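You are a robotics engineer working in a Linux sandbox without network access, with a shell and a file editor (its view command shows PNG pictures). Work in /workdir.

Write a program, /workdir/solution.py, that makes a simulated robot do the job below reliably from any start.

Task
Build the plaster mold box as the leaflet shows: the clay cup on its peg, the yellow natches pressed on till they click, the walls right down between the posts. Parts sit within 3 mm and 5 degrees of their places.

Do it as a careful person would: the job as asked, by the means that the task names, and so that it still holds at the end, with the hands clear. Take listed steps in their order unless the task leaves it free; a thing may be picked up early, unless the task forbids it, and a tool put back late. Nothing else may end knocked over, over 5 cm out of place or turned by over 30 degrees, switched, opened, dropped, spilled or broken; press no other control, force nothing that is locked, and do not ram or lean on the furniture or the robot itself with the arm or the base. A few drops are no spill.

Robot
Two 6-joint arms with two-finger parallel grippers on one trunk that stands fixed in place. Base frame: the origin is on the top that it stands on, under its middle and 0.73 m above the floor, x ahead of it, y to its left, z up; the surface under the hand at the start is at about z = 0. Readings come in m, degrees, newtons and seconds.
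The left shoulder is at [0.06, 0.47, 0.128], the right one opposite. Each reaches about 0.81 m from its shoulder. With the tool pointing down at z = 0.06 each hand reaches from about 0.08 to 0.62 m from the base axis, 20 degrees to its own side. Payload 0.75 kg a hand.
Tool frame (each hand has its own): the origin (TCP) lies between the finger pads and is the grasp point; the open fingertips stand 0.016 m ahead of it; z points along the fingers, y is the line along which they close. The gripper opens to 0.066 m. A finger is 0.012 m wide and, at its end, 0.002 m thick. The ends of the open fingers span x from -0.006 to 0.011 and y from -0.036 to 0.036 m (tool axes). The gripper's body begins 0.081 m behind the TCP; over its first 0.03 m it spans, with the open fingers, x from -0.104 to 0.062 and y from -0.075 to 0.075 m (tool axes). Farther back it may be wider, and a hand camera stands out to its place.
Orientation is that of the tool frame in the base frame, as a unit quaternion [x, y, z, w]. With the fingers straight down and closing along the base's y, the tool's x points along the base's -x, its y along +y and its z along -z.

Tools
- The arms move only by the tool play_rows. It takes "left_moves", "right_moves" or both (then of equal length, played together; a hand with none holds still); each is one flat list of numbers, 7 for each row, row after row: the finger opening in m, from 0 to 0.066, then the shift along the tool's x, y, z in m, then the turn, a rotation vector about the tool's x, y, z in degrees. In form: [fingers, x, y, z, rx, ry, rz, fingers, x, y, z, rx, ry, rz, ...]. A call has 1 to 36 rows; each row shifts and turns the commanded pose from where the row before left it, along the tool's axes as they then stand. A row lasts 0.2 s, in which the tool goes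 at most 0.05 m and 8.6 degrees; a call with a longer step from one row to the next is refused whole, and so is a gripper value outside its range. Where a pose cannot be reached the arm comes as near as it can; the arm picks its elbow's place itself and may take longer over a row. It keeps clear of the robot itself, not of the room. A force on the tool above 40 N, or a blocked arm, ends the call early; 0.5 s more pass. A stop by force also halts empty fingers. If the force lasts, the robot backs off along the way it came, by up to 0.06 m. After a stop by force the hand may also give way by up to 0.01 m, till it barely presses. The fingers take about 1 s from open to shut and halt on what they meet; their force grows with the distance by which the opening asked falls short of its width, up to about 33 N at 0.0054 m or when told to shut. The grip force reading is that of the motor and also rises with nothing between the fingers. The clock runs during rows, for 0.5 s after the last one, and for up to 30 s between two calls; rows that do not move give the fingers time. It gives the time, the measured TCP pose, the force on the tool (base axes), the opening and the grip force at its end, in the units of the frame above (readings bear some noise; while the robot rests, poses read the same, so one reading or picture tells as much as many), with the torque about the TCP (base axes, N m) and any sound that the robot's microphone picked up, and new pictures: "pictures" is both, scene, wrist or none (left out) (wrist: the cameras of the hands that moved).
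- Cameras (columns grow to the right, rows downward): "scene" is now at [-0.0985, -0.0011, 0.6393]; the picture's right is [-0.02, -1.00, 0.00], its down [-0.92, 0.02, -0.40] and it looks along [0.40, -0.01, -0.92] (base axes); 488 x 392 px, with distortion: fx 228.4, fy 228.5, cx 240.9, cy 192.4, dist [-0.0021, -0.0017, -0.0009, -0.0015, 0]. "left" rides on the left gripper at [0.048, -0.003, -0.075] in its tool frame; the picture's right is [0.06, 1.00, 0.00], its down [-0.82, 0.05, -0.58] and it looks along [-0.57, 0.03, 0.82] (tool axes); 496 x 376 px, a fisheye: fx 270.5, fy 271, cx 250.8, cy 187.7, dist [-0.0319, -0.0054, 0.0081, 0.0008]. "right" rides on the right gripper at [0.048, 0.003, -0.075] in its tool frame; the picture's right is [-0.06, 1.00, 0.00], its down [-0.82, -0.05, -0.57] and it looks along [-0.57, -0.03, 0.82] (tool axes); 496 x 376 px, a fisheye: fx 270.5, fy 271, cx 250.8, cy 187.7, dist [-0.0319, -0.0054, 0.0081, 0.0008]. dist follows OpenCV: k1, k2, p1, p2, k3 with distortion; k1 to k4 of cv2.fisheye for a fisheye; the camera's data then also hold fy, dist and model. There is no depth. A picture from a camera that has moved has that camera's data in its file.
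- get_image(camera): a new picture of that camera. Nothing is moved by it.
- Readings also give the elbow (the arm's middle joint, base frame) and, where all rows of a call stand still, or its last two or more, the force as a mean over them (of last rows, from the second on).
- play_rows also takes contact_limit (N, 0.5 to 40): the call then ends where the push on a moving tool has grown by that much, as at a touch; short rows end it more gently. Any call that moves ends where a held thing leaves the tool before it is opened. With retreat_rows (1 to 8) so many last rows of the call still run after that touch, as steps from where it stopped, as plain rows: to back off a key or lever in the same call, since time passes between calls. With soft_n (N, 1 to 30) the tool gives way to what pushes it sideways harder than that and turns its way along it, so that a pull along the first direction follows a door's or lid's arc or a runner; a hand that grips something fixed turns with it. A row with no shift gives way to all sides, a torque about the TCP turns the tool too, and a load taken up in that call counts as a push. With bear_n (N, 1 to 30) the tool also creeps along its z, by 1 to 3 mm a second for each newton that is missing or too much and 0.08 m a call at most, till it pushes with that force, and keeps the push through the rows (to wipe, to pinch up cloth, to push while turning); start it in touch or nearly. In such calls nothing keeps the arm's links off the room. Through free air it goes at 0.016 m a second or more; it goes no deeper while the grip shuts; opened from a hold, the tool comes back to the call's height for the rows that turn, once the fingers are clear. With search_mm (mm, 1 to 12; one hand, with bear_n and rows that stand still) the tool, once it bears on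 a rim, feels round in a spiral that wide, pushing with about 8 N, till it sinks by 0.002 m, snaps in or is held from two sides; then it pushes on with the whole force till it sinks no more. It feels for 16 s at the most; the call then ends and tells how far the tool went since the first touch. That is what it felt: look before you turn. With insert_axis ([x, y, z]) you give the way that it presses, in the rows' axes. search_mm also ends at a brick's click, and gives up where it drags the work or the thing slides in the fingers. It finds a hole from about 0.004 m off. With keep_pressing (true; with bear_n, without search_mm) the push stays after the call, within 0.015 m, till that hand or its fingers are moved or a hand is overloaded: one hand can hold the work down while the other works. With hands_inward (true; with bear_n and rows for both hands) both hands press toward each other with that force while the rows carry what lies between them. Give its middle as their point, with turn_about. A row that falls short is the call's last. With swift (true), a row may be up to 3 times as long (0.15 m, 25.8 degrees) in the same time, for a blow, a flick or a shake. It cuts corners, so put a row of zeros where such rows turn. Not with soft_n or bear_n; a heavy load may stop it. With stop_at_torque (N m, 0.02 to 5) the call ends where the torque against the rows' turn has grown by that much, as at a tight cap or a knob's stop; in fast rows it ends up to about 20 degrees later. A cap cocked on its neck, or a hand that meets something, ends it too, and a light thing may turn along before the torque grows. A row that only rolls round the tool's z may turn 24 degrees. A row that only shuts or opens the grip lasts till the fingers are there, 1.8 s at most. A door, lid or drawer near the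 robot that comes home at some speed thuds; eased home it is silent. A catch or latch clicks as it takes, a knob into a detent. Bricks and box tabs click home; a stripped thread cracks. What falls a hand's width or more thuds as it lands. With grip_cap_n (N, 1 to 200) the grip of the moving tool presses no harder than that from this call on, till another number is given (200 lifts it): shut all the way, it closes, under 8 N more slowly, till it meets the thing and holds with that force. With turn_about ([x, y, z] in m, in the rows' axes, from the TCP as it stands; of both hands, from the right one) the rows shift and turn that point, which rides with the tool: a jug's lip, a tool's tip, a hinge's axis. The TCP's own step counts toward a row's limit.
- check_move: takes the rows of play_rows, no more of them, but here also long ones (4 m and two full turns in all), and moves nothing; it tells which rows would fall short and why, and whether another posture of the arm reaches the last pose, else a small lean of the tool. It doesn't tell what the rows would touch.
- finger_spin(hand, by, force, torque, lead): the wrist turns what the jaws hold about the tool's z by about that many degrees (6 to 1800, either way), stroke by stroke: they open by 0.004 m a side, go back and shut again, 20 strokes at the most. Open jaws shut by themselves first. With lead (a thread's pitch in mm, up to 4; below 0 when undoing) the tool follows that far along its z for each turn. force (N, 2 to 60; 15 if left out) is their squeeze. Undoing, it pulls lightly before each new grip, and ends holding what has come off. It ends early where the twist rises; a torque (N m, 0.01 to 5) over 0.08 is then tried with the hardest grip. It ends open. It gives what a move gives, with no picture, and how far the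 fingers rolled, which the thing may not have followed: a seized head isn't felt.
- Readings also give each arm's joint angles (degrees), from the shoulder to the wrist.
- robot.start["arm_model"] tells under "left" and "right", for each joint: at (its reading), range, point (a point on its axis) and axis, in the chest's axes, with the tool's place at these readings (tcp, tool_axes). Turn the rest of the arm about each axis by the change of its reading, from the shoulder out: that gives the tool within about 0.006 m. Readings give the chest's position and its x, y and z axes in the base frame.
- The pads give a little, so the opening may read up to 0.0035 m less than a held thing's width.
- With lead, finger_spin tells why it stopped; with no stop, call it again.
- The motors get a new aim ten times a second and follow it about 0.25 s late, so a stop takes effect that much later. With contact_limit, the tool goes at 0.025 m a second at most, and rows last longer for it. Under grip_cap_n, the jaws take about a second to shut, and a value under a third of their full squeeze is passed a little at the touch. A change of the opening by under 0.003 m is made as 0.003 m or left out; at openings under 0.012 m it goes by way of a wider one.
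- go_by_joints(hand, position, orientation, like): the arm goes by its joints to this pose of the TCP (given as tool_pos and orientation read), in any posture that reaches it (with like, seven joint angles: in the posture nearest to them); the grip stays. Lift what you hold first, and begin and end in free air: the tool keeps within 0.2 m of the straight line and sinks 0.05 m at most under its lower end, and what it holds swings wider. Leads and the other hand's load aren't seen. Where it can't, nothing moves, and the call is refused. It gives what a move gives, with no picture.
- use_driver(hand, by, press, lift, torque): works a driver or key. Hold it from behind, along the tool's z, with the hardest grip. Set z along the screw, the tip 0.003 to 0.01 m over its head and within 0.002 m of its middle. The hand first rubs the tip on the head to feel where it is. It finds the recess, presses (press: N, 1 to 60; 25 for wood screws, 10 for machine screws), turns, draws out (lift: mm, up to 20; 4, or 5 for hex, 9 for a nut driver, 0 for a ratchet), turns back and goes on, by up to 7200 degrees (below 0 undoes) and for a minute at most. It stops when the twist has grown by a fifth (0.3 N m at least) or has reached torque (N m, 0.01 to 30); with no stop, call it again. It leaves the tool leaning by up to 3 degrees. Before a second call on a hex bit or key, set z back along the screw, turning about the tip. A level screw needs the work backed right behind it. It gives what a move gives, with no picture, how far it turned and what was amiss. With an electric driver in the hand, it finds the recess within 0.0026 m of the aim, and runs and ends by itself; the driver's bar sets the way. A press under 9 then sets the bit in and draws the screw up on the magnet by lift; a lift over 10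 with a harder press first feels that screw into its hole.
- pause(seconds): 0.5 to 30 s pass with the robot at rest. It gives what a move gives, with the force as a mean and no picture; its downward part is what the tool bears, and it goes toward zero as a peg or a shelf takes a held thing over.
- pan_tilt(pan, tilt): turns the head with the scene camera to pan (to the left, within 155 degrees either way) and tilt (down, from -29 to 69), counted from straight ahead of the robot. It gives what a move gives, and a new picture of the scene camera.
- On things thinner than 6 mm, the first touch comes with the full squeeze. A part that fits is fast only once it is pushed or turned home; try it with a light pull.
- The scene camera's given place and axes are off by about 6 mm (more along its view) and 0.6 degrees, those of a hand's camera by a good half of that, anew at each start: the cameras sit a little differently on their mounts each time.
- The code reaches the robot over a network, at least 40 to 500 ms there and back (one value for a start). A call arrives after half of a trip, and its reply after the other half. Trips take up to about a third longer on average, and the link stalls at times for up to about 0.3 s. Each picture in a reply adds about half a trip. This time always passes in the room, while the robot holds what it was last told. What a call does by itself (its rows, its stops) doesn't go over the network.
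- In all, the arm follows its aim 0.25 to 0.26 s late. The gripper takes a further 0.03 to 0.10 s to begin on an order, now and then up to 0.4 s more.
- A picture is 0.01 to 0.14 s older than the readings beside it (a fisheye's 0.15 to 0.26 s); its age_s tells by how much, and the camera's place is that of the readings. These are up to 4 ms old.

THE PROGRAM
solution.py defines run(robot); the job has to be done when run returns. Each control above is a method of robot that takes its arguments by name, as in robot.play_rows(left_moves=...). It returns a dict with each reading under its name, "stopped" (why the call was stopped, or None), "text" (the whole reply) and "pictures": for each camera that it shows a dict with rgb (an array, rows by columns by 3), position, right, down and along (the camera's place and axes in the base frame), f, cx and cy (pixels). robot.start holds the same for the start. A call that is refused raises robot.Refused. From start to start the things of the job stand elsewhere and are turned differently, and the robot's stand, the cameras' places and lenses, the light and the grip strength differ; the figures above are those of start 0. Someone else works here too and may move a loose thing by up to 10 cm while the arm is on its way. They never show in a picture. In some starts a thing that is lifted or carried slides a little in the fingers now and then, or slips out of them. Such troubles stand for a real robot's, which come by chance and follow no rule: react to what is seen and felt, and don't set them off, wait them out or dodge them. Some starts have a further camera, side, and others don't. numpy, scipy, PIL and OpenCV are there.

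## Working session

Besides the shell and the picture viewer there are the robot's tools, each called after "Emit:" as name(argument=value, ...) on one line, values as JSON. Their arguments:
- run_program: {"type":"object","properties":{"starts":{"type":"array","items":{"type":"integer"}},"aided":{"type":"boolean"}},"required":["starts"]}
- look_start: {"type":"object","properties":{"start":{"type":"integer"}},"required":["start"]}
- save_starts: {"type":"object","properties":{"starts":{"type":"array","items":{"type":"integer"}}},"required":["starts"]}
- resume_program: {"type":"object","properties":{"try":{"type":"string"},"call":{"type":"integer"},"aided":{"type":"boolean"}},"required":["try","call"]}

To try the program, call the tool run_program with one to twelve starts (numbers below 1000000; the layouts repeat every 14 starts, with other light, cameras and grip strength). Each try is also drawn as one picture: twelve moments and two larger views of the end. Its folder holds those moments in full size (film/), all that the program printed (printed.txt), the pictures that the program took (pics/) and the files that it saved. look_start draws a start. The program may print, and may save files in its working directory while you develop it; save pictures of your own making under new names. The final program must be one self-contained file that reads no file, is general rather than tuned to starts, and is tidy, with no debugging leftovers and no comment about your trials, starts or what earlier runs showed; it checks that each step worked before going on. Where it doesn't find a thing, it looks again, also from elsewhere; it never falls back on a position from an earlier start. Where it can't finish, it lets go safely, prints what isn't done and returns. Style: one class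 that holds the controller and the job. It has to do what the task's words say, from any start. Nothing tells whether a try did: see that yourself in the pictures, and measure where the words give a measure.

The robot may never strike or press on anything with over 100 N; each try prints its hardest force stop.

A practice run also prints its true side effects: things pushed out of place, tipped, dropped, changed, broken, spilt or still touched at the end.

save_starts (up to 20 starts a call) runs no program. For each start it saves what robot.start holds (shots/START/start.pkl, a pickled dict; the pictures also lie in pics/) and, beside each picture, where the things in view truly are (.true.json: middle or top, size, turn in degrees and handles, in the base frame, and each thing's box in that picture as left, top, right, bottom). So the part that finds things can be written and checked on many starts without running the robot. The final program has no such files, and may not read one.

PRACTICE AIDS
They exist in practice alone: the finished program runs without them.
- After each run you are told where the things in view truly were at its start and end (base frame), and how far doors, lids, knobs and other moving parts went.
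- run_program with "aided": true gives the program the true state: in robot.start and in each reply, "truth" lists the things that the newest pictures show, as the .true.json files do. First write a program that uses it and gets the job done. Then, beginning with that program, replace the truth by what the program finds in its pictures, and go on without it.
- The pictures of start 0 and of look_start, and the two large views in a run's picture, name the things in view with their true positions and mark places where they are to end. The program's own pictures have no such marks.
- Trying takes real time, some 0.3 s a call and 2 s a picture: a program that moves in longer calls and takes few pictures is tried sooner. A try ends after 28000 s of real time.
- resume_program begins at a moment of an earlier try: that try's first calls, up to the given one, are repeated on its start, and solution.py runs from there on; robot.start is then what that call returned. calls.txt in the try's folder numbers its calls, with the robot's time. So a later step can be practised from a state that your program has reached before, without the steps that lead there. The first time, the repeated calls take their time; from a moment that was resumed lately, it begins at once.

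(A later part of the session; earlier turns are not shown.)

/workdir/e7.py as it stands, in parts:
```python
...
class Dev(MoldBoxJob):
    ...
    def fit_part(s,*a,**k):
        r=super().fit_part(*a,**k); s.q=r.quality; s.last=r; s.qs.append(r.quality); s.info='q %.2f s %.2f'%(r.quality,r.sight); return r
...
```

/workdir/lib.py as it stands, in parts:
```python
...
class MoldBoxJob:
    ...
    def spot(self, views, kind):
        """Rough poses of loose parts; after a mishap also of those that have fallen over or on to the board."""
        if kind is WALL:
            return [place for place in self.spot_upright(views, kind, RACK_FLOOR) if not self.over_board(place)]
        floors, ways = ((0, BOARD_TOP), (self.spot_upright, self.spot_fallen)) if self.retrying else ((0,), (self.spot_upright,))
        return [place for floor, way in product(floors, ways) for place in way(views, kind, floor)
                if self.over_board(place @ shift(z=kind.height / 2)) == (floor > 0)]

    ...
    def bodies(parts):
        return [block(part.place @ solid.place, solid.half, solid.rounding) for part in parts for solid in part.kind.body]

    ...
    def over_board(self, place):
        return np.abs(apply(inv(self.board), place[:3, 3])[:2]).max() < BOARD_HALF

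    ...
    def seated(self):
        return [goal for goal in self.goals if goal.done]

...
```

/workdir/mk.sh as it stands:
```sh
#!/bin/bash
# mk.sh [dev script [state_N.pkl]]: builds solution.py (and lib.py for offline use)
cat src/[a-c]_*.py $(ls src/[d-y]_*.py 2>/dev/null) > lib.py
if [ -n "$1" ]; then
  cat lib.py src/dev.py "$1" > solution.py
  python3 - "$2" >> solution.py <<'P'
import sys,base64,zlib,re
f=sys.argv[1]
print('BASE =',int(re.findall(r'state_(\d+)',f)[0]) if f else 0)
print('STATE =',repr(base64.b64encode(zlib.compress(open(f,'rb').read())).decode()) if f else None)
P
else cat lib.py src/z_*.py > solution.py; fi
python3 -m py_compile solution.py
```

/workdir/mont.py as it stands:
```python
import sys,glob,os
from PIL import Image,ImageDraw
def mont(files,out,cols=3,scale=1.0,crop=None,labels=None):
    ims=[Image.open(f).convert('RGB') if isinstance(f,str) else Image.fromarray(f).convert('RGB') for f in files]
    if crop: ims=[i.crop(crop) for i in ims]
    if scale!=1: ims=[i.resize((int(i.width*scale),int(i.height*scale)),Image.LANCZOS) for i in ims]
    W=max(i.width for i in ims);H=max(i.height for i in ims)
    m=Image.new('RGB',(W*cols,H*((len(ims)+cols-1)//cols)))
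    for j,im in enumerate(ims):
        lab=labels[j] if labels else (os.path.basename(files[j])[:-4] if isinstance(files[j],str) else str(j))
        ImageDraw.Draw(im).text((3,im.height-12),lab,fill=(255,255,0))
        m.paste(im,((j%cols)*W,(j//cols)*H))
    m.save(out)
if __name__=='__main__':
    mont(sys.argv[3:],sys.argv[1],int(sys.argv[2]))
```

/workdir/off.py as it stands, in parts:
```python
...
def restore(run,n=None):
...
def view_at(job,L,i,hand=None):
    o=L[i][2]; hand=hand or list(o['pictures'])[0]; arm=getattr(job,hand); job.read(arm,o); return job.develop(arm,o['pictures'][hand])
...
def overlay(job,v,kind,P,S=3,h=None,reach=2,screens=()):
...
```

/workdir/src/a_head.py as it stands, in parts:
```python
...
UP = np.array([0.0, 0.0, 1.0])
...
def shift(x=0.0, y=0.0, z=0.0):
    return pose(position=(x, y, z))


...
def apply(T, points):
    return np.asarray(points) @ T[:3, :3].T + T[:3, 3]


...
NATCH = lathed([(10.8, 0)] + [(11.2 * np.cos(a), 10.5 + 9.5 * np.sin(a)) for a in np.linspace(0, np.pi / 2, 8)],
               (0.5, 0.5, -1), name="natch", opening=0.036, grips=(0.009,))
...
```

```bash
cd /workdir && cat src/c_see.py; cat src/dev.py e7.py e8.py; cat rep.sh; cat t54.py
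```

```text
    # ---------------------------------------------------------------- pictures

    def view(self, arm):
        """The hand camera's picture at the arm's present place."""
        if arm.name not in arm.reply["pictures"]:
            self.play(arm, [arm.aim], pictures="wrist")
        return self.develop(arm, arm.reply["pictures"][arm.name])

    @staticmethod
    def balance(image):
        """Gains that make the table, the most common of the nearly neutral colours, a standard grey."""
        colours = image[::2, ::2].reshape(-1, 3)
        colours = colours[(colours.min(1) > 60) & (colours.max(1) < 245)]
        hues, grey = np.log(colours / colours[:, 1:2]), np.zeros(3)
        for radius in (0.3, 0.15, 0.08):
            near = np.linalg.norm(hues - grey, axis=1) < radius
            grey = np.median(hues[near], 0)
        return 160 / np.median(colours[near], 0)

    def develop(self, arm, picture):
        image = picture["rgb"].astype(np.float32)
        if arm.gain is None:
            arm.gain = self.balance(image)
        image = np.minimum(image * arm.gain, 255)
        view = SimpleNamespace(
            arm=arm, image=image, q=arm.q, width=arm.width, camera=self.tool(arm) @ self.lens(arm),
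            focal=np.array([picture["f"], picture["fy"]]), centre=np.array([picture["cx"], picture["cy"]]),
            distortion=np.array(picture["dist"]), blue=image[..., 2] - image[..., 0])
        view.tint = -200 * view.blue / (image[..., 0] + image[..., 2] + 20)
        view.layers, view.tan = np.dstack([image, view.tint]), np.maximum(np.minimum(view.tint, 150 - view.tint), 0)
        soft = cv2.GaussianBlur(image, (0, 0), 1)
        dark = ((soft.max(2) < 78) & (soft[..., 2] - soft[..., 0] < 14)).astype(np.uint8)
        dark = cv2.morphologyEx(dark, cv2.MORPH_OPEN, np.ones((5, 5), np.uint8))
        labels = cv2.connectedComponents(dark)[1]
        at_border = np.unique(np.r_[labels[:, 0], labels[:, -1], labels[-1]])
        own = np.isin(labels, at_border[at_border > 0]).astype(np.uint8)
        for side in (1, -1):
            knuckle = self.project(view, (KNUCKLE + (0, arm.width / 2, 0)) * (1, side, 1), self.lens(arm))
            cv2.fillConvexPoly(own, cv2.convexHull(knuckle.astype(np.int32)), 1)
        view.free = 1 - cv2.dilate(own, np.ones((5, 5), np.uint8)).astype(np.float32)
        return view

    @staticmethod
    def project(view, points, camera=None):
        seen = apply(inv(view.camera if camera is None else camera), points)
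        radius = np.hypot(seen[..., 0], seen[..., 1]) + 1e-12
        angle = np.minimum(np.arctan2(radius, seen[..., 2]), 1.6)
        bent = angle * np.polyval(np.r_[view.distortion[::-1], 1], angle ** 2)
        return seen[..., :2] * (bent / radius)[..., None] * view.focal + view.centre

    @staticmethod
    def ground(view, pixels, z):
        """Where the rays through the pixels meet the level z."""
        flat = (np.asarray(pixels, float) - view.centre) / view.focal
        angle = bent = np.linalg.norm(flat, axis=-1, keepdims=True) + 1e-12
        for _ in range(6):
            angle = bent / np.polyval(np.r_[view.distortion[::-1], 1], angle ** 2)
        rays = np.concatenate([flat * np.sin(angle) / bent, np.cos(angle)], -1) @ view.camera[:3, :3].T
        return view.camera[:3, 3] + rays * (z - view.camera[2, 3]) / np.minimum(rays[..., 2:], -1e-3)

    def normals(self, view, points, tangents, camera=None):
        """Pixels of edge points, and their normals: outward for an outline that runs anticlockwise."""
        pixels = self.project(view, points, camera)
        along = unit(self.project(view, points + 1e-4 * tangents, camera) - pixels)
        return pixels, np.c_[-along[:, 1], along[:, 0]]

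    @staticmethod
    def edges(signal, pixels, normals, reach):
        """The nearest strong fall of the signal along each normal: its place, height and inner value."""
        steps = np.arange(-reach - 1.5, reach + 1.51, 0.5)
        profile = sample(signal, pixels[:, None] + steps[:, None] * normals[:, None])
        fall, steps = profile[:, :-4] - profile[:, 4:], steps[2:-2]
        if fall.ndim == 3:
            fall = np.linalg.norm(fall, axis=2)
        peak = np.zeros(fall.shape, bool)
        peak[:, 1:-1] = (fall[:, 1:-1] >= fall[:, :-2]) & (fall[:, 1:-1] > fall[:, 2:])
        rows = np.arange(len(pixels))
        best = np.clip((peak * fall * np.exp(-0.5 * (steps / reach) ** 2)).argmax(1), 1, len(steps) - 2)
        before, height, after = fall[rows, best - 1], fall[rows, best], fall[rows, best + 1]
        offset = steps[best] + np.clip(0.25 * (before - after) / (before - 2 * height + after - 1e-6), -0.5, 0.5)
        return pixels + offset[:, None] * normals, height * peak[rows, best], profile[rows, best]

    @staticmethod
    def in_sight(view, pixels, normals):
        return sample(view.free, np.stack([pixels - 2 * normals, pixels + 2 * normals], 1)).min(1) > 0.99

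    # ---------------------------------------------------------------- board and calibration

    def spot_board(self, view):
        """Rough pose of the board from the blue square with its four dark sockets."""
        cell = 0.002
        blue = np.where(view.blue > 0.3 * view.image[..., 2] + 5, 1, -1).astype(np.float32) * view.free
        blue[view.image[..., 2] < 85] = -view.free[view.image[..., 2] < 85]
        x, y = np.abs(np.meshgrid(*[np.arange(-65, 66) * cell] * 2))
        template = np.where(np.maximum(x, y) < BOARD_HALF, 1, -1).astype(np.float32)
        template[(abs(x - SOCKET_AT) < SOCKET_HALF) & (abs(y - SOCKET_AT) < SOCKET_HALF)] = -6
        x, y = np.meshgrid(*[np.arange(-140, 141) * cell] * 2)
        best, found = 2500, None
        for yaw in np.radians(np.arange(-44, 46, 3)):
            frame = standing(0.18, 0, BOARD_TOP, yaw)
            plan = sample(blue, self.project(view, apply(frame, np.stack([x, y, 0 * x], -1))))
            score = cv2.matchTemplate(plan, template, cv2.TM_CCORR)
            row, column = np.unravel_index(score.argmax(), score.shape)
            if score.max() > best:
                best, found = score.max(), frame @ shift((column - 75) * cell, (row - 75) * cell)
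        return found

    def fit_board(self, view, board, reaches, spread, pivot, screens=()):
        """The board's pose from its rim and sockets, moved within the spread about the pivot frame.

        Also returns how sure that is, how many edge points fit and how many should be in sight."""
        sockets = [ring(rectangle(SOCKET_HALF, SOCKET_HALF, x, y)[::-1], 0) for x, y in rectangle(SOCKET_AT, SOCKET_AT)]
        points, tangents = map(np.vstack, zip(strokes(ring(rectangle(BOARD_HALF, BOARD_HALF), 0), 0.005, 0.003),
                                              strokes(np.vstack(sockets), 0.003, 0.0025)))
        shown = ~self.hidden(apply(board, points), view.camera[:3, 3], screens)
        points, tangents, x = points[shown], tangents[shown], np.zeros(6)

        def camera(x):
            return inv(board) @ pivot @ exp(x) @ inv(pivot) @ view.camera
        for reach in reaches:
            pixels, normals = self.normals(view, points, tangents, camera(x))
            found, height, inner = self.edges(view.blue, pixels, normals, reach)
            good = (height > 20) & (inner > 45) & self.in_sight(view, found, normals)

            def misfit(x):
                return ((self.project(view, points[good], camera(x)) - found[good]) * normals[good]).sum(1)
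            x, information, share = self.robust_fit(misfit, x, np.asarray(spread), max(reach / 6, 0.35))
        return SimpleNamespace(place=view.camera @ inv(camera(x)), information=information, fitting=share * good.sum(),
                               sight=self.in_sight(view, pixels, normals).sum())

    @staticmethod
    def robust_fit(misfit, x, spread, scale):
        """Least squares on pixel errors with outliers; x is drawn toward zero within its spread.

        Returns x, what the pixels tell about it (inverse covariance) and the share that fits."""
        for _ in range(4):
            error = misfit(x)
            slope = np.stack([misfit(x + 1e-5 * axis) - error for axis in np.eye(len(x))], 1) / 1e-5
            weighted = slope.T / (1 + (error / scale) ** 2) / (2 * scale) ** 2
            information = weighted @ slope
            x = x - np.linalg.solve(information + np.diag(spread ** -2.0), weighted @ error + x / spread ** 2)
        error = misfit(x)
        return x, information, np.mean(np.abs(error) < 2 * scale) if len(error) else 0.0

    def fit_fingers(self, arm, views):
        """The camera's mount from the outlines of the fingers, and how sure that is."""
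        x = np.zeros(6)
        for reach in (25, 15, 8, 4, 2):
            marks = []
            for view in views:
                right = (FINGER_EDGES + (0, view.width / 2, 0))
                right[1] = right[1, ::-1].copy()
                points, tangents = strokes(np.r_[right[:, ::-1], right * (1, -1, 1)], 0.003, 0.0)
                pixels, normals = self.normals(view, points, tangents, arm.mount @ exp(x))
                found, height, inner = self.edges(-np.minimum(view.image.max(2), 110 if reach > 4 else 255),
                                                  pixels, normals, reach)
                good = (height > 25) & (inner > -85) & (found[:, 0] > 20) & (found[:, 0] < view.image.shape[1] - 20)
                marks.append((view, points[good], found[good], normals[good]))

            def misfit(x):
                return np.concatenate([((self.project(view, points, arm.mount @ exp(x)) - found) * normals).sum(1)
                                       for view, points, found, normals in marks])
            x, information, share = self.robust_fit(misfit, x, CALIBRATION_SPREAD[11:17], max(reach / 5, 0.4))
        return x, information * (share > 0.5)

    @staticmethod
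    def whitening(information, floor):
        """Weights for an error with that inverse covariance, trusted no better than the floor."""
        covariance = np.linalg.inv(information + np.eye(6)) + np.diag(np.repeat(floor, 3) ** 2)
        return np.linalg.inv(np.linalg.cholesky(covariance))

    def calibrate(self, arms):
        """Fits the arms' errors and the board's place to all views of the board and the fingers."""
        count = len(CALIBRATION_SPREAD)
        data = [(np.array([view.q for view in arm.views]), inv(np.array([view.over_board for view in arm.views])),
                 np.array([self.whitening(view.information, (2e-4, 6e-4)) for view in arm.views])) for arm in arms]

        def misfit(x):
            errors, board = [], standing(x[0], x[1], BOARD_TOP, x[2])
            for arm, (q, seen, weights), c in zip(arms, data, x[3:].reshape(-1, count)):
                off = log(seen @ inv(board) @ self.tool(arm, q, c) @ self.lens(arm, c))
                off = (weights @ off[..., None])[..., 0]
                errors += [(off / (1 + (off ** 2).sum(1, keepdims=True) / 30) ** 0.25).ravel(), c / CALIBRATION_SPREAD,
                           self.whitening(arm.fingers[1], (3e-4, 1e-3)) @ (c[11:17] - arm.fingers[0])]
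            return np.concatenate(errors)
        start = np.concatenate([[*self.board[:2, 3], yaw_of(self.board)], *[arm.calibration for arm in arms]])
        result = least_squares(misfit, start, x_scale=0.01, max_nfev=25)
        if result.cost > 150:
            raise Trouble("the views of the board do not agree")
        self.board = standing(*result.x[:2], BOARD_TOP, result.x[2])
        for arm, c in zip(arms, result.x[3:].reshape(-1, count)):
            arm.calibration = c
            for view in arm.views:
                view.camera = self.tool(arm, view.q) @ self.lens(arm)

    def look(self, arm, stops):
        """Views from (x, y, z, yaw, pitch) stops, given for the left arm and mirrored for the right."""
        views = []
        for x, y, z, yaw, pitch in stops:
            target = pointing((x, arm.side * y, z), np.radians(arm.side * yaw), np.radians(pitch))
            if self.solve(arm, target) is None:
                continue
            if self.follow(arm, self.swing(arm, target), pictures="wrist"):
                views.append(self.view(arm))
            else:
                self.anchor(arm)
        return views

    def study_board(self, arm, higher):
        """Looks at the board from several sides to learn the arm's true kinematics."""
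        stops = [(0.0, 0.12, 0.21, -90, -12), (0.02, 0.06, 0.19, -50, -8), (0.0, 0.02, 0.14, -90, 0),
                 (0.01, -0.04, 0.15, -80, 14), (0.03, 0.03, 0.18, -150, -12), (-0.02, 0.02, 0.17, -5, -12),
                 (-0.03, 0.09, 0.14, -85, -22), (-0.02, 0.2, 0.19, -90, 8)]
        centre, views, arm.views = (0.175, 0.0), [], []
        for x, y, z, yaw, pitch in stops:
            for view in self.look(arm, [(centre[0] + x, arm.side * centre[1] + y, z + higher, yaw, pitch)]):
                views.append(view)
                board = self.spot_board(view)
                if board is None:
                    continue
                seen = self.fit_board(view, board, (12, 8, 5, 3, 2, 2), np.repeat([0.02, 0.1], 3), view.camera)
                view.over_board, view.information = inv(seen.place) @ view.camera, seen.information
                if seen.fitting > 70:
                    arm.views.append(view)
                    centre, self.board = board[:2, 3], board
        if len(arm.views) < 4:
            raise Trouble(f"the {arm.name} hand does not find the board")
        self.fingers(arm, 0.025, pictures="wrist")
        arm.fingers = self.fit_fingers(arm, views + [self.view(arm)])
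        self.fingers(arm, OPEN)

    def park(self, arm):
        self.travel(arm, pointing((0.22, arm.side * 0.36, 0.24), np.radians(-40 * arm.side)))


import pickle, time, traceback
np.set_printoptions(precision=2, suppress=True, linewidth=200)
class Spy:
    def __init__(s, robot):
        s.base = BASE; s.r = robot; s.start = robot.start; s.Refused = robot.Refused; s.log = [('start', {}, robot.start)]
    def __getattr__(s, name):
        f = getattr(s.r, name)
        def call(**kw):
            o = f(**kw); s.log.append((name, kw, o)); return o
        return call
LOGF = []
def say(*a):
    if not LOGF: LOGF.append(open('dev.txt', 'w'))
    print(*a, file=LOGF[0], flush=True)
def extra(o):
    return [l for l in o['text'].split('\n') if not l.startswith(('left_', 'right_', 'chest', 'time_s', 'head pan', 'stops so far')) and 'joints allow' not in l]
def run(robot):
    spy = Spy(robot)
    if STATE:
        import base64, zlib
        job = Dev.__new__(Dev); vars(job).update(pickle.loads(zlib.decompress(base64.b64decode(STATE)))); job.robot = spy; [setattr(g,'clicked',getattr(g,'clicked',False)) for g in job.goals]; [setattr(a,'gain',getattr(a,'gain',None)) for a in (job.left,job.right)]; K={k.name:k for k in (CUP,NATCH,POST,WALL)}; [setattr(p,'kind',K[p.kind.name]) for p in job.loose+job.goals+[a.held for a in (job.left,job.right) if a.held]]
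    else: job = Dev(spy)
    try: job.main()
    except BaseException: say(traceback.format_exc()); print(traceback.format_exc()[-200:])
    snapshot(job)
    for n,k,o in spy.log:
        for p in o.get('pictures',{}).values(): p['rgb']=p['rgb'] if n=='start' else None
    pickle.dump(spy.log, open('log.pkl', 'wb'))
D=np.radians
def tr(arm,name,near=None):
    out=[ [round(c*1e3) for c in t['centre']]+[t['yaw'],t['tilt']] for t in arm.reply.get('truth',[]) if t['name']==name]
    return out if near is None or not out else min(out,key=lambda t:np.hypot(t[0]-near[0]*1e3,t[1]-near[1]*1e3))
def mm(T): return log(T)*np.repeat([1e3,57.3],3)
def snapshot(job):
    import copy
    d={k:v for k,v in vars(job).items() if k not in ('robot','last')}
    keep=[(a,a.views,a.reply) for a in (job.left,job.right)]
    for a,_,r in keep: a.views=[]; a.reply={**r,'pictures':{}}
    pickle.dump(d,open(f'state_{job.robot.base+len(job.robot.log)-1}.pkl','wb'))
    for a,v,r in keep: a.views=v; a.reply=r
NAMES={'cup':'clay cup model','natch':'yellow natch','post':'corner post','wall':'cottle wall'}
class Dev(MoldBoxJob):
    qs=[]
    def n(s): return s.robot.base+len(s.robot.log)-1
    def truth(s,arm,kind,P):
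        c=apply(P,(0,0,kind.height/2)); t=tr(arm,NAMES[kind.name],c)
        return t
    def measure_hold(s,arm,resting=False):
        kind=arm.held.kind; h0=arm.hold; s.qs=[0]
        try: P=super().measure_hold(arm,resting)
        except Trouble: say(s.n(),'   HOLD LOST w',arm.width,extra(arm.reply),s.truth(arm,kind,s.tool(arm)@h0)); raise
        d=mm(inv(h0)@arm.hold); rel=mm(inv(s.place)@P) if getattr(s,'place',None) is not None and np.linalg.norm((P-s.place)[:2,3])<0.02 else ''
        say(s.n(),'   hold'+(' SLID' if np.linalg.norm(d[:3])>2.5 or np.abs(d[3:]).max()>2.5 else ''),d.round(1),'q %.2f%s'%(max(s.qs),'*'*(len(s.qs)>2)),'w',arm.width,'at',rel.round(1) if len(rel) else '',extra(arm.reply) or '',s.truth(arm,kind,P) or '')
        return P
    def fit_part(s,*a,**k):
        r=super().fit_part(*a,**k); s.q=r.quality; s.last=r; s.qs.append(r.quality); s.info='q %.2f s %.2f'%(r.quality,r.sight); return r
    def pick(s,arm,part,place,hold):
        G=inv(hold); s.place=None
        say(s.n(),'PICK',arm.name,part.kind.name,mm(place)[[0,1,2,5]].round(),'pitch %.0f h %.0f'%(np.degrees(np.arcsin(G[0,2])),apply(G,PAD)[2]*1e3),'t',arm.reply['time_s'])
        super().pick(arm,part,place,hold)
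    def recheck(s,arm,part,place):
        P=super().recheck(arm,part,place); say(s.n(),'   recheck',mm(inv(place)@P)[[0,1,5]].round(1),'q %.2f s %.2f'%(s.q,s.last.sight)); return P
    def carry_to(s,arm,place,tolerance,hold=None):
        n=s.n(); super().carry_to(arm,place,tolerance,hold)
        say(s.n(),'   carried',s.n()-n,mm(inv(place)@s.tool(arm)@(arm.hold if hold is None else hold)).round(1))
    def seat_round(s,arm,place): s.place=place; super().seat_round(arm,place)
    def press_home(s,goal):
        try: super().press_home(goal)
        finally: say(s.n(),'PRESS',goal.clicked,[(o.get('left_contact_force'),extra(o),o.get('left_tool_pos')) for n,k,o in s.robot.log[-3:]],s.truth(s.left,NATCH,goal.place))
    def seat_post(s,arm,place): s.place=place; super().seat_post(arm,place)
    def seat_wall(s,arm,place): s.place=place; super().seat_wall(arm,place)
    def seen_at(s,views,goal):
        p=super().seen_at(views,goal)
        say(s.n(),'SITS',goal.name,s.sits_right(p,goal),mm(inv(goal.place)@(p or s.last).place).round(1),'q %.2f s %.2f'%(s.q,s.last.sight),s.truth(views[-1].arm,goal.kind,goal.place) or ''); return p
    def choose(s,arm,parts,places,pitches):
        n=s.n(); t=time.process_time(); c=super().choose(arm,parts,places,pitches)
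        if s.n()-n!=2: say(s.n(),'CHOOSE',len(parts),len(places),s.n()-n,'checks',c is not None,'%.1fs'%(time.process_time()-t))
        return c
    def mount(s,goal):
        if not goal.done: snapshot(s); super().mount(goal)
    def prepare(s):
        if not s.goals: super().prepare(); say('board',s.board[:2,3]*1e3)
    def locate_board(s,view):
        P=super().locate_board(view)
        say(s.n(),'     board',None if P is None else mm(inv(s.board)@P).round(1),s.info); return P
    def fit_board(s,*a,**k):
        r=super().fit_board(*a,**k); s.info='%d/%d'%(r.fitting,r.sight); return r
    def survey(s,arm):
        super().survey(arm); say(s.n(),'SURVEY',arm.name,[(p.kind.name+'~'*int(lying(p.place)),*(apply(p.place,UP*p.kind.height/2)*1e3).round().astype(int).tolist()[:2+int(lying(p.place))]) for p in s.loose])
    def recover(s,arm):
        if arm is s.left and sys.exc_info()[1]: say(s.n(),'TROUBLE',repr(sys.exc_info()[1]),extra(s.robot.log[-1][2]))
        super().recover(arm)
    def main(s):
        s.run(); say('END',s.left.reply['time_s'],[g.name for g in s.goals if not g.done])
import sys
NAMES={'cup':'clay cup model','natch':'yellow natch','post':'corner post','wall':'cottle wall'}
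class Dev(MoldBoxJob):
    qs=[]
    def n(s): return s.robot.base+len(s.robot.log)-1
    def truth(s,arm,kind,P):
        c=apply(P,(0,0,kind.height/2)); t=tr(arm,NAMES[kind.name],c)
        return t
    def measure_hold(s,arm,resting=False):
        kind=arm.held.kind; h0=arm.hold; s.qs=[0]
        try: P=super().measure_hold(arm,resting)
        except Trouble: say(s.n(),'   HOLD LOST w',arm.width,extra(arm.reply),s.truth(arm,kind,s.tool(arm)@h0)); raise
        d=mm(inv(h0)@arm.hold); rel=mm(inv(s.place)@P) if getattr(s,'place',None) is not None and np.linalg.norm((P-s.place)[:2,3])<0.02 else ''
        say(s.n(),'   hold'+(' SLID' if np.linalg.norm(d[:3])>2.5 or np.abs(d[3:]).max()>2.5 else ''),d.round(1),'q %.2f%s'%(max(s.qs),'*'*(len(s.qs)>2)),'w',arm.width,'at',rel.round(1) if len(rel) else '',extra(arm.reply) or '',s.truth(arm,kind,P) or '')
        return P
    def fit_part(s,*a,**k):
        r=super().fit_part(*a,**k); s.q=r.quality; s.last=r; s.qs.append(r.quality); s.info='q %.2f s %.2f'%(r.quality,r.sight); return r
    def pick(s,arm,part,place,hold):
        G=inv(hold); s.place=None
        say(s.n(),'PICK',arm.name,part.kind.name,mm(place)[[0,1,2,5]].round(),'pitch %.0f h %.0f'%(np.degrees(np.arcsin(G[0,2])),apply(G,PAD)[2]*1e3),'t',arm.reply['time_s'])
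        super().pick(arm,part,place,hold)
    def recheck(s,arm,part,place):
        P=super().recheck(arm,part,place); say(s.n(),'   recheck',mm(inv(place)@P)[[0,1,5]].round(1),'q %.2f s %.2f'%(s.q,s.last.sight)); return P
    def carry_to(s,arm,place,tolerance,hold=None):
        n=s.n(); super().carry_to(arm,place,tolerance,hold)
        say(s.n(),'   carried',s.n()-n,mm(inv(place)@s.tool(arm)@(arm.hold if hold is None else hold)).round(1))
    def seat_round(s,arm,place): s.place=place; super().seat_round(arm,place)
    def press_home(s,goal):
        try: super().press_home(goal)
        finally: say(s.n(),'PRESS',goal.clicked,[(o.get('left_contact_force'),extra(o),o.get('left_tool_pos')) for n,k,o in s.robot.log[-3:]],s.truth(s.left,NATCH,goal.place))
    def seat_post(s,arm,place): s.place=place; super().seat_post(arm,place)
    def seat_wall(s,arm,place): s.place=place; super().seat_wall(arm,place)
    def seen_at(s,views,goal):
        p=super().seen_at(views,goal)
        say(s.n(),'SITS',goal.name,s.sits_right(p,goal),mm(inv(goal.place)@(p or s.last).place).round(1),'q %.2f s %.2f'%(s.q,s.last.sight),s.truth(views[-1].arm,goal.kind,goal.place) or ''); return p
    def choose(s,arm,parts,places,pitches):
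        n=s.n(); t=time.process_time(); c=super().choose(arm,parts,places,pitches)
        if s.n()-n!=2: say(s.n(),'CHOOSE',len(parts),len(places),s.n()-n,'checks',c is not None,'%.1fs'%(time.process_time()-t))
        return c
    def mount(s,goal):
        if not goal.done: snapshot(s); super().mount(goal)
    def prepare(s):
        if not s.goals: super().prepare(); say('board',s.board[:2,3]*1e3)
    def locate_board(s,view):
        P=super().locate_board(view)
        say(s.n(),'     board',None if P is None else mm(inv(s.board)@P).round(1),s.info); return P
    def fit_board(s,*a,**k):
        r=super().fit_board(*a,**k); s.info='%d/%d'%(r.fitting,r.sight); return r
    def survey(s,arm):
        super().survey(arm); say(s.n(),'SURVEY',arm.name,[(p.kind.name+'~'*int(lying(p.place)),*(apply(p.place,UP*p.kind.height/2)*1e3).round().astype(int).tolist()[:2+int(lying(p.place))]) for p in s.loose])
    def recover(s,arm):
        if arm is s.left and sys.exc_info()[1]: say(s.n(),'TROUBLE',repr(sys.exc_info()[1]),extra(s.robot.log[-1][2]))
        super().recover(arm)
    def main(s):
        s.run(); say('END',s.left.reply['time_s'],[g.name for g in s.goals if not g.done])
import sys
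class Dev(Dev):
    drops={'cup':[0.03],'natch':[0.02,None,0.035,None,0.05],'post':[0.055,None,0.06],'wall':[0.025,None,None,0.045]}
    fresh=False
    def pick(s,*a):
        s.fresh=True; super().pick(*a)
    def rise(s,arm):
        if s.fresh and arm.held:
            s.fresh=False; q=s.drops[arm.held.kind.name]; h=q.pop(0) if q else None
            if h:
                s.move(arm,shift(z=h)@s.tool(arm),learn=False); s.fingers(arm,min(arm.width+0.005,OPEN))
                if arm.held.kind is not WALL: s.move(arm,shift(z=0.03)@s.tool(arm),learn=False)
                s.fingers(arm,0.0,pictures='wrist')
                say(s.n(),'DROP',arm.held.kind.name,h,mm(arm.held.place)[:2].round(),s.truth(arm,arm.held.kind,arm.held.place))
        super().rise(arm)
for d in runs/$1_start*; do echo == ${d#*_} $(tail -1 $d/dev.txt | cut -c1-80) $(grep -c "PICK" $d/dev.txt) picks; grep -E "TROUBLE|SLID|LOST|SITS.*False" $d/dev.txt | cut -c1-130 | head -${2:-8}; done
from off import *
import time,glob
runs=sys.argv[1:]
for run in runs:
    N=[int(l.split()[0]) for l in open(f'runs/{run}/dev.txt') if 'SURVEY left' in l]
    for n in N[1:8]:
        job,L=restore(run,n); job.retrying=True
        I=[]; i=n
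        while 'left' in L[i][2].get('pictures',{}) and len(I)<10: I.append(i); i-=1
        V=[view_at(job,L,i) for i in I]; t0=time.time()
        K=[k for k in (CUP,NATCH,POST) if any(g.kind is k and not g.done for g in job.goals)]
        F=[p for k in K for p in job.detect(V,k)]
        print(run,n,len(V),'%.0fs'%(time.time()-t0),'want',sum(not g.done and g.kind is not WALL for g in job.goals),'got',len(F),[(p.kind.name,(apply(p.place,UP*p.kind.height/2)*1e3).round(),round(np.degrees(np.arccos(p.place[2,2]))),round(p.quality,2)) for p in F if lying(p.place) or job.over_board(p.place) or p.quality<0.8])
```

```bash
cd /workdir && cat off.py; cat t53.py; ls runs | tail -8; grep -n "DROP\|SURVEY\|TROUBLE" runs/027_start55/dev.txt runs/027_start58/dev.txt | cut -c1-260; ls runs/027_start55/*.pkl runs/027_start58/*.pkl
```

```text
"""offline replay helper"""
import pickle, numpy as np, cv2, sys
from lib import *
np.set_printoptions(precision=2, suppress=True, linewidth=200)
class Fake:
    class Refused(Exception): pass
    def __init__(s, log): s.start=log[0][2]; s.log=log; s.k=0
    def __getattr__(s, name):
        def call(**kw):
            s.k+=1; n,k,o=s.log[s.k]
            assert n==name,(s.k,n,name)
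            return o
        return call
def load(run):
    import glob
    from PIL import Image
    L=pickle.load(open(f'runs/{run}/log.pkl','rb'))
    pics=[(h,p) for n,k,o in L[1:] for h,p in o.get('pictures',{}).items()]
    if pics and pics[0][1]['rgb'] is None:
        F=sorted((f for f in glob.glob(f'runs/{run}/pics/*.png') if '/000_' not in f),key=lambda f:int(f.split('/')[-1].split('_')[0]))[-len(pics):]
        assert len(F)==len(pics),(len(F),len(pics))
        for f,(h,p) in zip(F,pics): p['file']=f; p['rgb']=np.array(Image.open(f).convert('RGB')); assert h in f
    return L
def restore(run,n=None):
    import glob
    L=load(run); job=MoldBoxJob.__new__(MoldBoxJob)
    F=sorted(glob.glob(f'runs/{run}/state_*.pkl'),key=lambda f:int(f.split('_')[-1][:-4]))
    f=[f for f in F if n is None or int(f.split('_')[-1][:-4])<=n][-1]
    vars(job).update(pickle.load(open(f,'rb'))); job.robot=Fake(L)
    K={k.name:k for k in (CUP,NATCH,POST,WALL)}
    for p in job.loose+job.goals: p.kind=K[p.kind.name]
    for a in (job.left,job.right):
        if getattr(a,'gain',None) is None: a.gain=job.balance(next(o['pictures'][a.name]['rgb'] for n,k,o in L[1:] if a.name in o.get('pictures',{})).astype(np.float32))
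    return job,L
def view_at(job,L,i,hand=None):
    o=L[i][2]; hand=hand or list(o['pictures'])[0]; arm=getattr(job,hand); job.read(arm,o); return job.develop(arm,o['pictures'][hand])
def calibrated(run):
    log=load(run); job=MoldBoxJob(Fake(log))
    for arm in (job.right, job.left):
        job.anchor(arm); job.park(arm)
    for arm in (job.right, job.left):
        job.study_board(arm); job.park(arm)
    job.calibrate([job.right, job.left])
    return job, log
def views(job, log, hand=None):
    out=[]
    for i,(n,k,o) in enumerate(log):
        for arm in (job.left, job.right):
            if hand and arm.name!=hand: continue
            if arm.name in o.get('pictures',{}) and arm.name+'_tool_pos' in o:
                job.read(arm,o); v=job.develop(arm,o['pictures'][arm.name]); v.index=i; out.append(v)
    return out
def plan(job,v,frame,half,cell,z=0,hy=None):
    hy=hy or half
    a=np.arange(half,-half-1e-9,-cell); b=np.arange(hy,-hy-1e-9,-cell)
    x,y=np.meshgrid(a,b,indexing='ij')
    return sample(v.image, job.project(v, apply(frame,np.stack([x,y,0*x+z],-1)))).clip(0,255).astype(np.uint8)
def overlay(job,v,kind,P,S=3,h=None,reach=2,screens=()):
    pts,px,nm,key=job.contour(v,kind,P,screens)
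    sig=getattr(v,kind.signal)
    f,ht,_=job.edges(sig,px,nm,reach); err=np.abs(((f-px)*nm).sum(1))
    lo,hi=px.min(0),px.max(0); c=((lo+hi)/2).round().astype(int); h=h or int((hi-lo).max()/2+10); S=360/(2*h+1)
    im=cv2.resize(cv2.getRectSubPix(v.image.astype(np.uint8),(2*h+1,2*h+1),(float(c[0]),float(c[1]))),(360,360),interpolation=cv2.INTER_CUBIC)
    for q,a,e in zip(px,ht,err): cv2.circle(im,tuple((((q-c+h)+.5)*S).astype(int)),1,(0,255,0) if a>12 and e<1 else (255,0,0) if a>12 else (0,0,255),-1)
    return im
from off import *
import re,time
def guesses(job,spot):
    return [spot@standing(0,0,NATCH.height/2,yaw)@pose(turn([0,t,0]))@shift(z=-NATCH.height/2) for t in np.radians([90,150]) for yaw in np.radians(np.arange(0,360,60))]
for run in ('027_start55','027_start58','027_start41','027_start54','027_start57'):
    N=[int(l.split()[0]) for l in open(f'runs/{run}/dev.txt') if 'SURVEY left' in l and 'natch' in l]
    for n in N[1:6]:
        job,L=restore(run,n)
        I=[]
        i=n
        while 'left' in L[i][2].get('pictures',{}) and len(I)<5: I.append(i); i-=1
        V=[view_at(job,L,i) for i in I]
        T={tuple(t['centre']):t['tilt'] for i in I for t in L[i][2]['truth'] if t['name']=='yellow natch' and t['centre'][2]<0.02}
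        U=job.detect(V,NATCH,job.spot(V,NATCH))
        for u in U:
            if job.over_board(u.place): continue
            t0=time.time()
            F=[job.fit_part(V,NATCH,g,np.repeat([0.005,0.4],3),(6,4,2.5,2),shift(*apply(g,UP*0.01))) for g in guesses(job,u.place)]
            F=[f for f in F if f.place[2,2]<0.5]
            b=max(F,key=lambda f:f.quality)
            k=min(T,key=lambda c:np.hypot(*(np.array(c[:2])-u.place[:2,3])))
            print(run,n,len(V),'true tilt',T[k],'upright %.2f'%u.quality,'toppled %.2f tilt %.0f'%(b.quality,np.degrees(np.arccos(b.place[2,2]))),(apply(b.place,UP*0.01)*1e3).round(),b.place[:3,2],'%.1fs'%(time.time()-t0))
026_start47
026_start48
026_start53
027_start41
027_start54
027_start55
027_start57
027_start58
runs/027_start55/dev.txt:1:31 SURVEY left [('cup', -1, 113), ('natch', 163, 295), ('natch', 135, 232), ('natch', 76, 335), ('post', 228, 316), ('post', 216, 135), ('post', 235, 229), ('post', 297, 181)]
runs/027_start55/dev.txt:8:44 DROP cup 0.03 [ -1. 115.] [1, 125, 27, -75.0, 0]
runs/027_start55/dev.txt:10:45 TROUBLE Trouble('the cup is not between the fingers') []
runs/027_start55/dev.txt:11:53 SURVEY left [('cup', 1, 124), ('natch', 163, 295), ('natch', 135, 232), ('natch', 76, 334), ('post', 216, 135), ('post', 228, 316), ('post', 234, 229), ('post', 297, 181)]
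runs/027_start55/dev.txt:32:93 DROP natch 0.02 [135. 233.] [130, 232, 10, 123.0, 0]
runs/027_start55/dev.txt:34:94 TROUBLE Trouble('the natch is not between the fingers') []
runs/027_start55/dev.txt:35:101 SURVEY left [('natch', 163, 295), ('natch', 131, 230), ('natch', 76, 335), ('post', 228, 316), ('post', 216, 135), ('post', 234, 229), ('post', 297, 181)]
runs/027_start55/dev.txt:55:139 DROP natch 0.035 [164. 295.] [161, 296, 10, 58.0, 0]
runs/027_start55/dev.txt:57:140 TROUBLE Trouble('the natch is not between the fingers') []
runs/027_start55/dev.txt:58:147 SURVEY left [('natch', 163, 294), ('natch', 76, 335), ('post', 228, 316), ('post', 216, 135), ('post', 235, 229), ('post', 297, 181)]
runs/027_start55/dev.txt:78:177 DROP natch 0.05 [ 77. 336.] [81, 281, 11, 6.0, 90]
runs/027_start55/dev.txt:80:178 TROUBLE Trouble('the natch is not between the fingers') []
runs/027_start55/dev.txt:81:185 SURVEY left [('natch', 81, 278), ('post', 228, 316), ('post', 216, 135), ('post', 235, 229), ('post', 297, 181)]
runs/027_start55/dev.txt:102:214 TROUBLE Trouble('the natch 3 does not sit right') []
runs/027_start55/dev.txt:107:230 SURVEY left [('post', 235, 229), ('post', 228, 316), ('post', 216, 135), ('post', 297, 181)]
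runs/027_start55/dev.txt:112:230 TROUBLE Trouble('no natch was ready to be taken') []
runs/027_start55/dev.txt:117:245 SURVEY left [('post', 297, 181), ('post', 235, 229), ('post', 228, 315), ('post', 216, 135)]
runs/027_start55/dev.txt:122:245 TROUBLE Trouble('no natch was ready to be taken') []
runs/027_start55/dev.txt:127:260 SURVEY left [('post', 228, 316), ('post', 235, 229), ('post', 216, 135), ('post', 297, 181)]
runs/027_start55/dev.txt:132:260 TROUBLE Trouble('no natch was ready to be taken') []
runs/027_start55/dev.txt:137:275 SURVEY left [('post', 228, 316), ('post', 216, 135), ('post', 235, 229), ('post', 297, 181)]
runs/027_start55/dev.txt:142:275 TROUBLE Trouble('no natch was ready to be taken') []
runs/027_start55/dev.txt:147:290 SURVEY left [('post', 228, 316), ('post', 216, 135), ('post', 235, 229), ('post', 297, 181)]
runs/027_start55/dev.txt:152:290 TROUBLE Trouble('no natch was ready to be taken') []
runs/027_start55/dev.txt:157:305 SURVEY left [('post', 228, 316), ('post', 216, 135), ('post', 235, 229), ('post', 297, 181)]
runs/027_start55/dev.txt:162:305 TROUBLE Trouble('no natch was ready to be taken') []
runs/027_start58/dev.txt:1:31 SURVEY left [('cup', 56, 182), ('natch', 17, 338), ('natch', 132, 258), ('natch', 205, 218), ('post', 209, 363), ('post', 266, 149), ('post', 268, 270), ('post', 220, 119)]
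runs/027_start58/dev.txt:8:43 DROP cup 0.03 [ 58. 183.] [57, 184, 27, -78.0, 0]
runs/027_start58/dev.txt:10:44 TROUBLE Trouble('the cup is not between the fingers') []
runs/027_start58/dev.txt:11:51 SURVEY left [('cup', 57, 183), ('natch', 17, 338), ('natch', 205, 218), ('natch', 132, 258), ('post', 220, 119), ('post', 209, 363), ('post', 268, 270), ('post', 266, 149)]
runs/027_start58/dev.txt:32:83 DROP natch 0.02 [133. 258.] [137, 256, 10, 108.0, 0]
runs/027_start58/dev.txt:34:84 TROUBLE Trouble('the natch is not between the fingers') []
runs/027_start58/dev.txt:35:91 SURVEY left [('natch', 17, 338), ('natch', 136, 256), ('natch', 205, 219), ('post', 220, 119), ('post', 268, 270), ('post', 266, 150), ('post', 209, 363)]
runs/027_start58/dev.txt:57:129 DROP natch 0.035 [206. 219.] [203, 221, 10, 102.0, 0]
runs/027_start58/dev.txt:59:130 TROUBLE Trouble('the natch is not between the fingers') []
runs/027_start58/dev.txt:60:137 SURVEY left [('natch', 203, 221), ('natch', 17, 338), ('post', 268, 270), ('post', 220, 119), ('post', 266, 150), ('post', 209, 363)]
runs/027_start58/dev.txt:80:168 DROP natch 0.05 [ 19. 339.] [-17, 350, 10, 35.0, 159]
runs/027_start58/dev.txt:82:169 TROUBLE Trouble('the natch is not between the fingers') []
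runs/027_start58/dev.txt:83:176 SURVEY left [('natch', -24, 349), ('post', 220, 119), ('post', 268, 270), ('post', 266, 149), ('post', 209, 363)]
runs/027_start58/dev.txt:86:183 TROUBLE Trouble('the natch is no longer where it was') []
runs/027_start58/dev.txt:87:189 SURVEY left [('natch', -23, 349), ('post', 209, 363), ('post', 220, 119), ('post', 268, 270), ('post', 266, 150)]
runs/027_start58/dev.txt:90:196 TROUBLE Trouble('the natch is no longer where it was') []
runs/027_start58/dev.txt:91:202 SURVEY left [('natch', -24, 349), ('post', 209, 363), ('post', 220, 119), ('post', 266, 149), ('post', 268, 270)]
runs/027_start58/dev.txt:94:209 TROUBLE Trouble('the natch is no longer where it was') []
runs/027_start58/dev.txt:95:215 SURVEY left [('natch', -24, 349), ('post', 209, 363), ('post', 268, 270), ('post', 220, 119), ('post', 266, 149)]
runs/027_start58/dev.txt:98:222 TROUBLE Trouble('the natch is no longer where it was') []
runs/027_start58/dev.txt:99:228 SURVEY left [('natch', -23, 349), ('post', 268, 270), ('post', 266, 149), ('post', 209, 362), ('post', 220, 119)]
runs/027_start58/dev.txt:116:256 TROUBLE Trouble('the natch 3 does not sit right') []
runs/027_start58/dev.txt:121:272 SURVEY left [('post', 209, 363), ('post', 220, 119), ('post', 268, 270), ('post', 266, 149)]
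runs/027_start58/dev.txt:126:272 TROUBLE Trouble('no natch was ready to be taken') []
runs/027_start58/dev.txt:131:287 SURVEY left [('post', 209, 363), ('post', 268, 270), ('post', 220, 119), ('post', 266, 150)]
runs/027_start58/dev.txt:136:287 TROUBLE Trouble('no natch was ready to be taken') []
runs/027_start55/log.pkl
runs/027_start55/state_126.pkl
runs/027_start55/state_165.pkl
runs/027_start55/state_307.pkl
runs/027_start55/state_31.pkl
runs/027_start55/state_77.pkl
runs/027_start58/log.pkl
runs/027_start58/state_116.pkl
runs/027_start58/state_155.pkl
runs/027_start58/state_289.pkl
runs/027_start58/state_31.pkl
runs/027_start58/state_71.pkl
```

```bash
cd /workdir && ./mk.sh e7.py && cat > t55.py <<'E'
from off import *
from mont import mont
import time
for run,n in (('027_start55',185),('027_start58',176),('027_start58',189)):
    job,L=restore(run,n); job.retrying=True
    I=[]; i=n
    while 'left' in L[i][2].get('pictures',{}) and len(I)<10: I.append(i); i-=1
    V=[view_at(job,L,i) for i in I]
    print(run,[ (t['centre'],t['yaw'],t['tilt']) for t in L[I[0]][2]['truth'] if t['name']=='yellow natch'])
    G=[g for g in job.spot(V,NATCH) if not job.over_board(g)]
    R=[]
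    for g in G:
        row=[]
        for reaches in ((10,6,4,2.5,2),(6,4,2.5,2)):
            pivot=shift(*apply(g,UP*NATCH.height/2))
            s=job.fit_part(V,NATCH,g,np.repeat([0.005,0.4],3),reaches,pivot,job.bodies(job.seated()))
            row.append((round(s.quality,2),round(np.degrees(np.arccos(s.place[2,2]))),round(np.degrees(np.arctan2(s.place[1,2],s.place[0,2]))),(apply(s.place,UP*.01)*1e3).round(1).tolist(), round(apply(s.place,NATCH.points)[:,2].min()*1e3,1)))
            R.append(s)
        print((apply(g,UP*.01)*1e3).round(),round(np.degrees(np.arccos(g[2,2]))),row)
    b=max(R,key=lambda s:s.quality)
    mont([overlay(job,v,NATCH,b.place) for v in V],f'v/n_{run}_{n}.png',5,0.8)
E
python3 t55.py
```

```text
027_start55 [([0.21, -0.053, 0.038], 152.0, 0), ([0.21, 0.019, 0.038], 118.0, 0), ([0.081, 0.281, 0.011], 6.0, 90)]
[ 84. 279.  10.] 0 [(np.float64(0.8), 5, -4, [82.3, 278.2, 14.0], np.float64(3.1)), (np.float64(0.81), 4, -12, [82.2, 278.1, 14.1], np.float64(3.4))]
[ 83. 279.  10.] 0 [(np.float64(0.81), 4, -3, [82.2, 278.2, 13.9], np.float64(3.1)), (np.float64(0.82), 4, -15, [82.2, 278.1, 14.2], np.float64(3.4))]
[ 83. 279.  10.] 0 [(np.float64(0.82), 5, -1, [82.2, 278.2, 13.9], np.float64(3.1)), (np.float64(0.8), 4, -6, [82.2, 278.2, 14.1], np.float64(3.3))]
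[ 85. 279.  10.] 0 [(np.float64(0.8), 4, -5, [82.2, 278.2, 14.0], np.float64(3.3)), (np.float64(0.81), 4, -14, [82.2, 278.2, 14.1], np.float64(3.5))]
[ 84. 279.  11.] 90 [(np.float64(0.89), 76, 1, [84.1, 277.9, 10.3], np.float64(-2.6)), (np.float64(0.9), 76, -1, [84.0, 277.8, 10.3], np.float64(-2.6))]
[ 84. 279.  11.] 150 [(np.float64(0.92), 153, 6, [83.5, 277.9, 8.3], np.float64(-2.0)), (np.float64(0.88), 154, 1, [83.5, 277.7, 8.3], np.float64(-2.0))]
[ 84. 279.  11.] 90 [(np.float64(0.89), 77, 85, [82.1, 279.9, 10.6], np.float64(-2.2)), (np.float64(0.84), 83, 82, [82.3, 280.1, 10.5], np.float64(-1.4))]
[ 84. 279.  11.] 150 [(np.float64(0.89), 172, 32, [82.6, 278.3, 8.0], np.float64(-2.0)), (np.float64(0.85), 173, 31, [82.5, 278.3, 8.2], np.float64(-1.8))]
[ 84. 279.  11.] 90 [(np.float64(0.68), 90, 125, [80.7, 279.6, 10.7], np.float64(-0.5)), (np.float64(0.96), 82, 105, [81.6, 280.0, 10.9], np.float64(-1.2))]
[ 84. 279.  11.] 150 [(np.float64(0.83), 166, 143, [81.4, 278.6, 7.8], np.float64(-2.3)), (np.float64(0.81), 166, 142, [81.5, 278.6, 8.1], np.float64(-2.0))]
[ 84. 279.  11.] 90 [(np.float64(0.81), 101, -174, [79.8, 277.2, 10.3], np.float64(-0.9)), (np.float64(0.85), 97, -162, [80.0, 276.9, 10.6], np.float64(-0.5))]
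[ 84. 279.  11.] 150 [(np.float64(0.86), 141, -172, [79.8, 277.7, 8.3], np.float64(-2.2)), (np.float64(0.82), 145, -172, [79.9, 277.7, 7.6], np.float64(-2.9))]
[ 84. 279.  11.] 90 [(np.float64(0.79), 77, -124, [80.3, 275.7, 10.9], np.float64(-1.9)), (np.float64(0.78), 86, -126, [80.2, 276.1, 10.6], np.float64(-0.9))]
[ 84. 279.  11.] 150 [(np.float64(0.81), 164, -135, [81.2, 277.3, 6.1], np.float64(-4.0)), (np.float64(0.78), 161, -130, [81.1, 276.9, 6.0], np.float64(-4.1))]
[ 84. 279.  11.] 90 [(np.float64(0.74), 46, -72, [82.8, 274.9, 12.8], np.float64(-1.9)), (np.float64(0.72), 47, -73, [82.8, 274.8, 12.7], np.float64(-2.0))]
[ 84. 279.  11.] 150 [(np.float64(0.84), 171, -38, [82.8, 277.6, 7.5], np.float64(-2.5)), (np.float64(0.82), 171, -50, [82.7, 277.5, 7.3], np.float64(-2.8))]Traceback (most recent call last):
  File "/workdir/t55.py", line 21, in <module>
    mont([overlay(job,v,NATCH,b.place) for v in V],f'v/n_{run}_{n}.png',5,0.8)
          ~~~~~~~^^^^^^^^^^^^^^^^^^^^^
  File "/workdir/off.py", line 61, in overlay
    f,ht,_=job.edges(sig,px,nm,reach); err=np.abs(((f-px)*nm).sum(1))
           ~~~~~~~~~^^^^^^^^^^^^^^^^^
  File "/workdir/lib.py", line 522, in edges
    profile = sample(signal, pixels[:, None] + steps[:, None] * normals[:, None])
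  File "/workdir/lib.py", line 99, in sample
    values = cv2.remap(image, grid[..., 0], grid[..., 1], cv2.INTER_LINEAR, borderValue=outside)
cv2.error: OpenCV(4.12.0) /io/opencv/modules/imgproc/src/imgwarp.cpp:1703: error: (-215:Assertion failed) !_map1.empty() in function 'remap'
```

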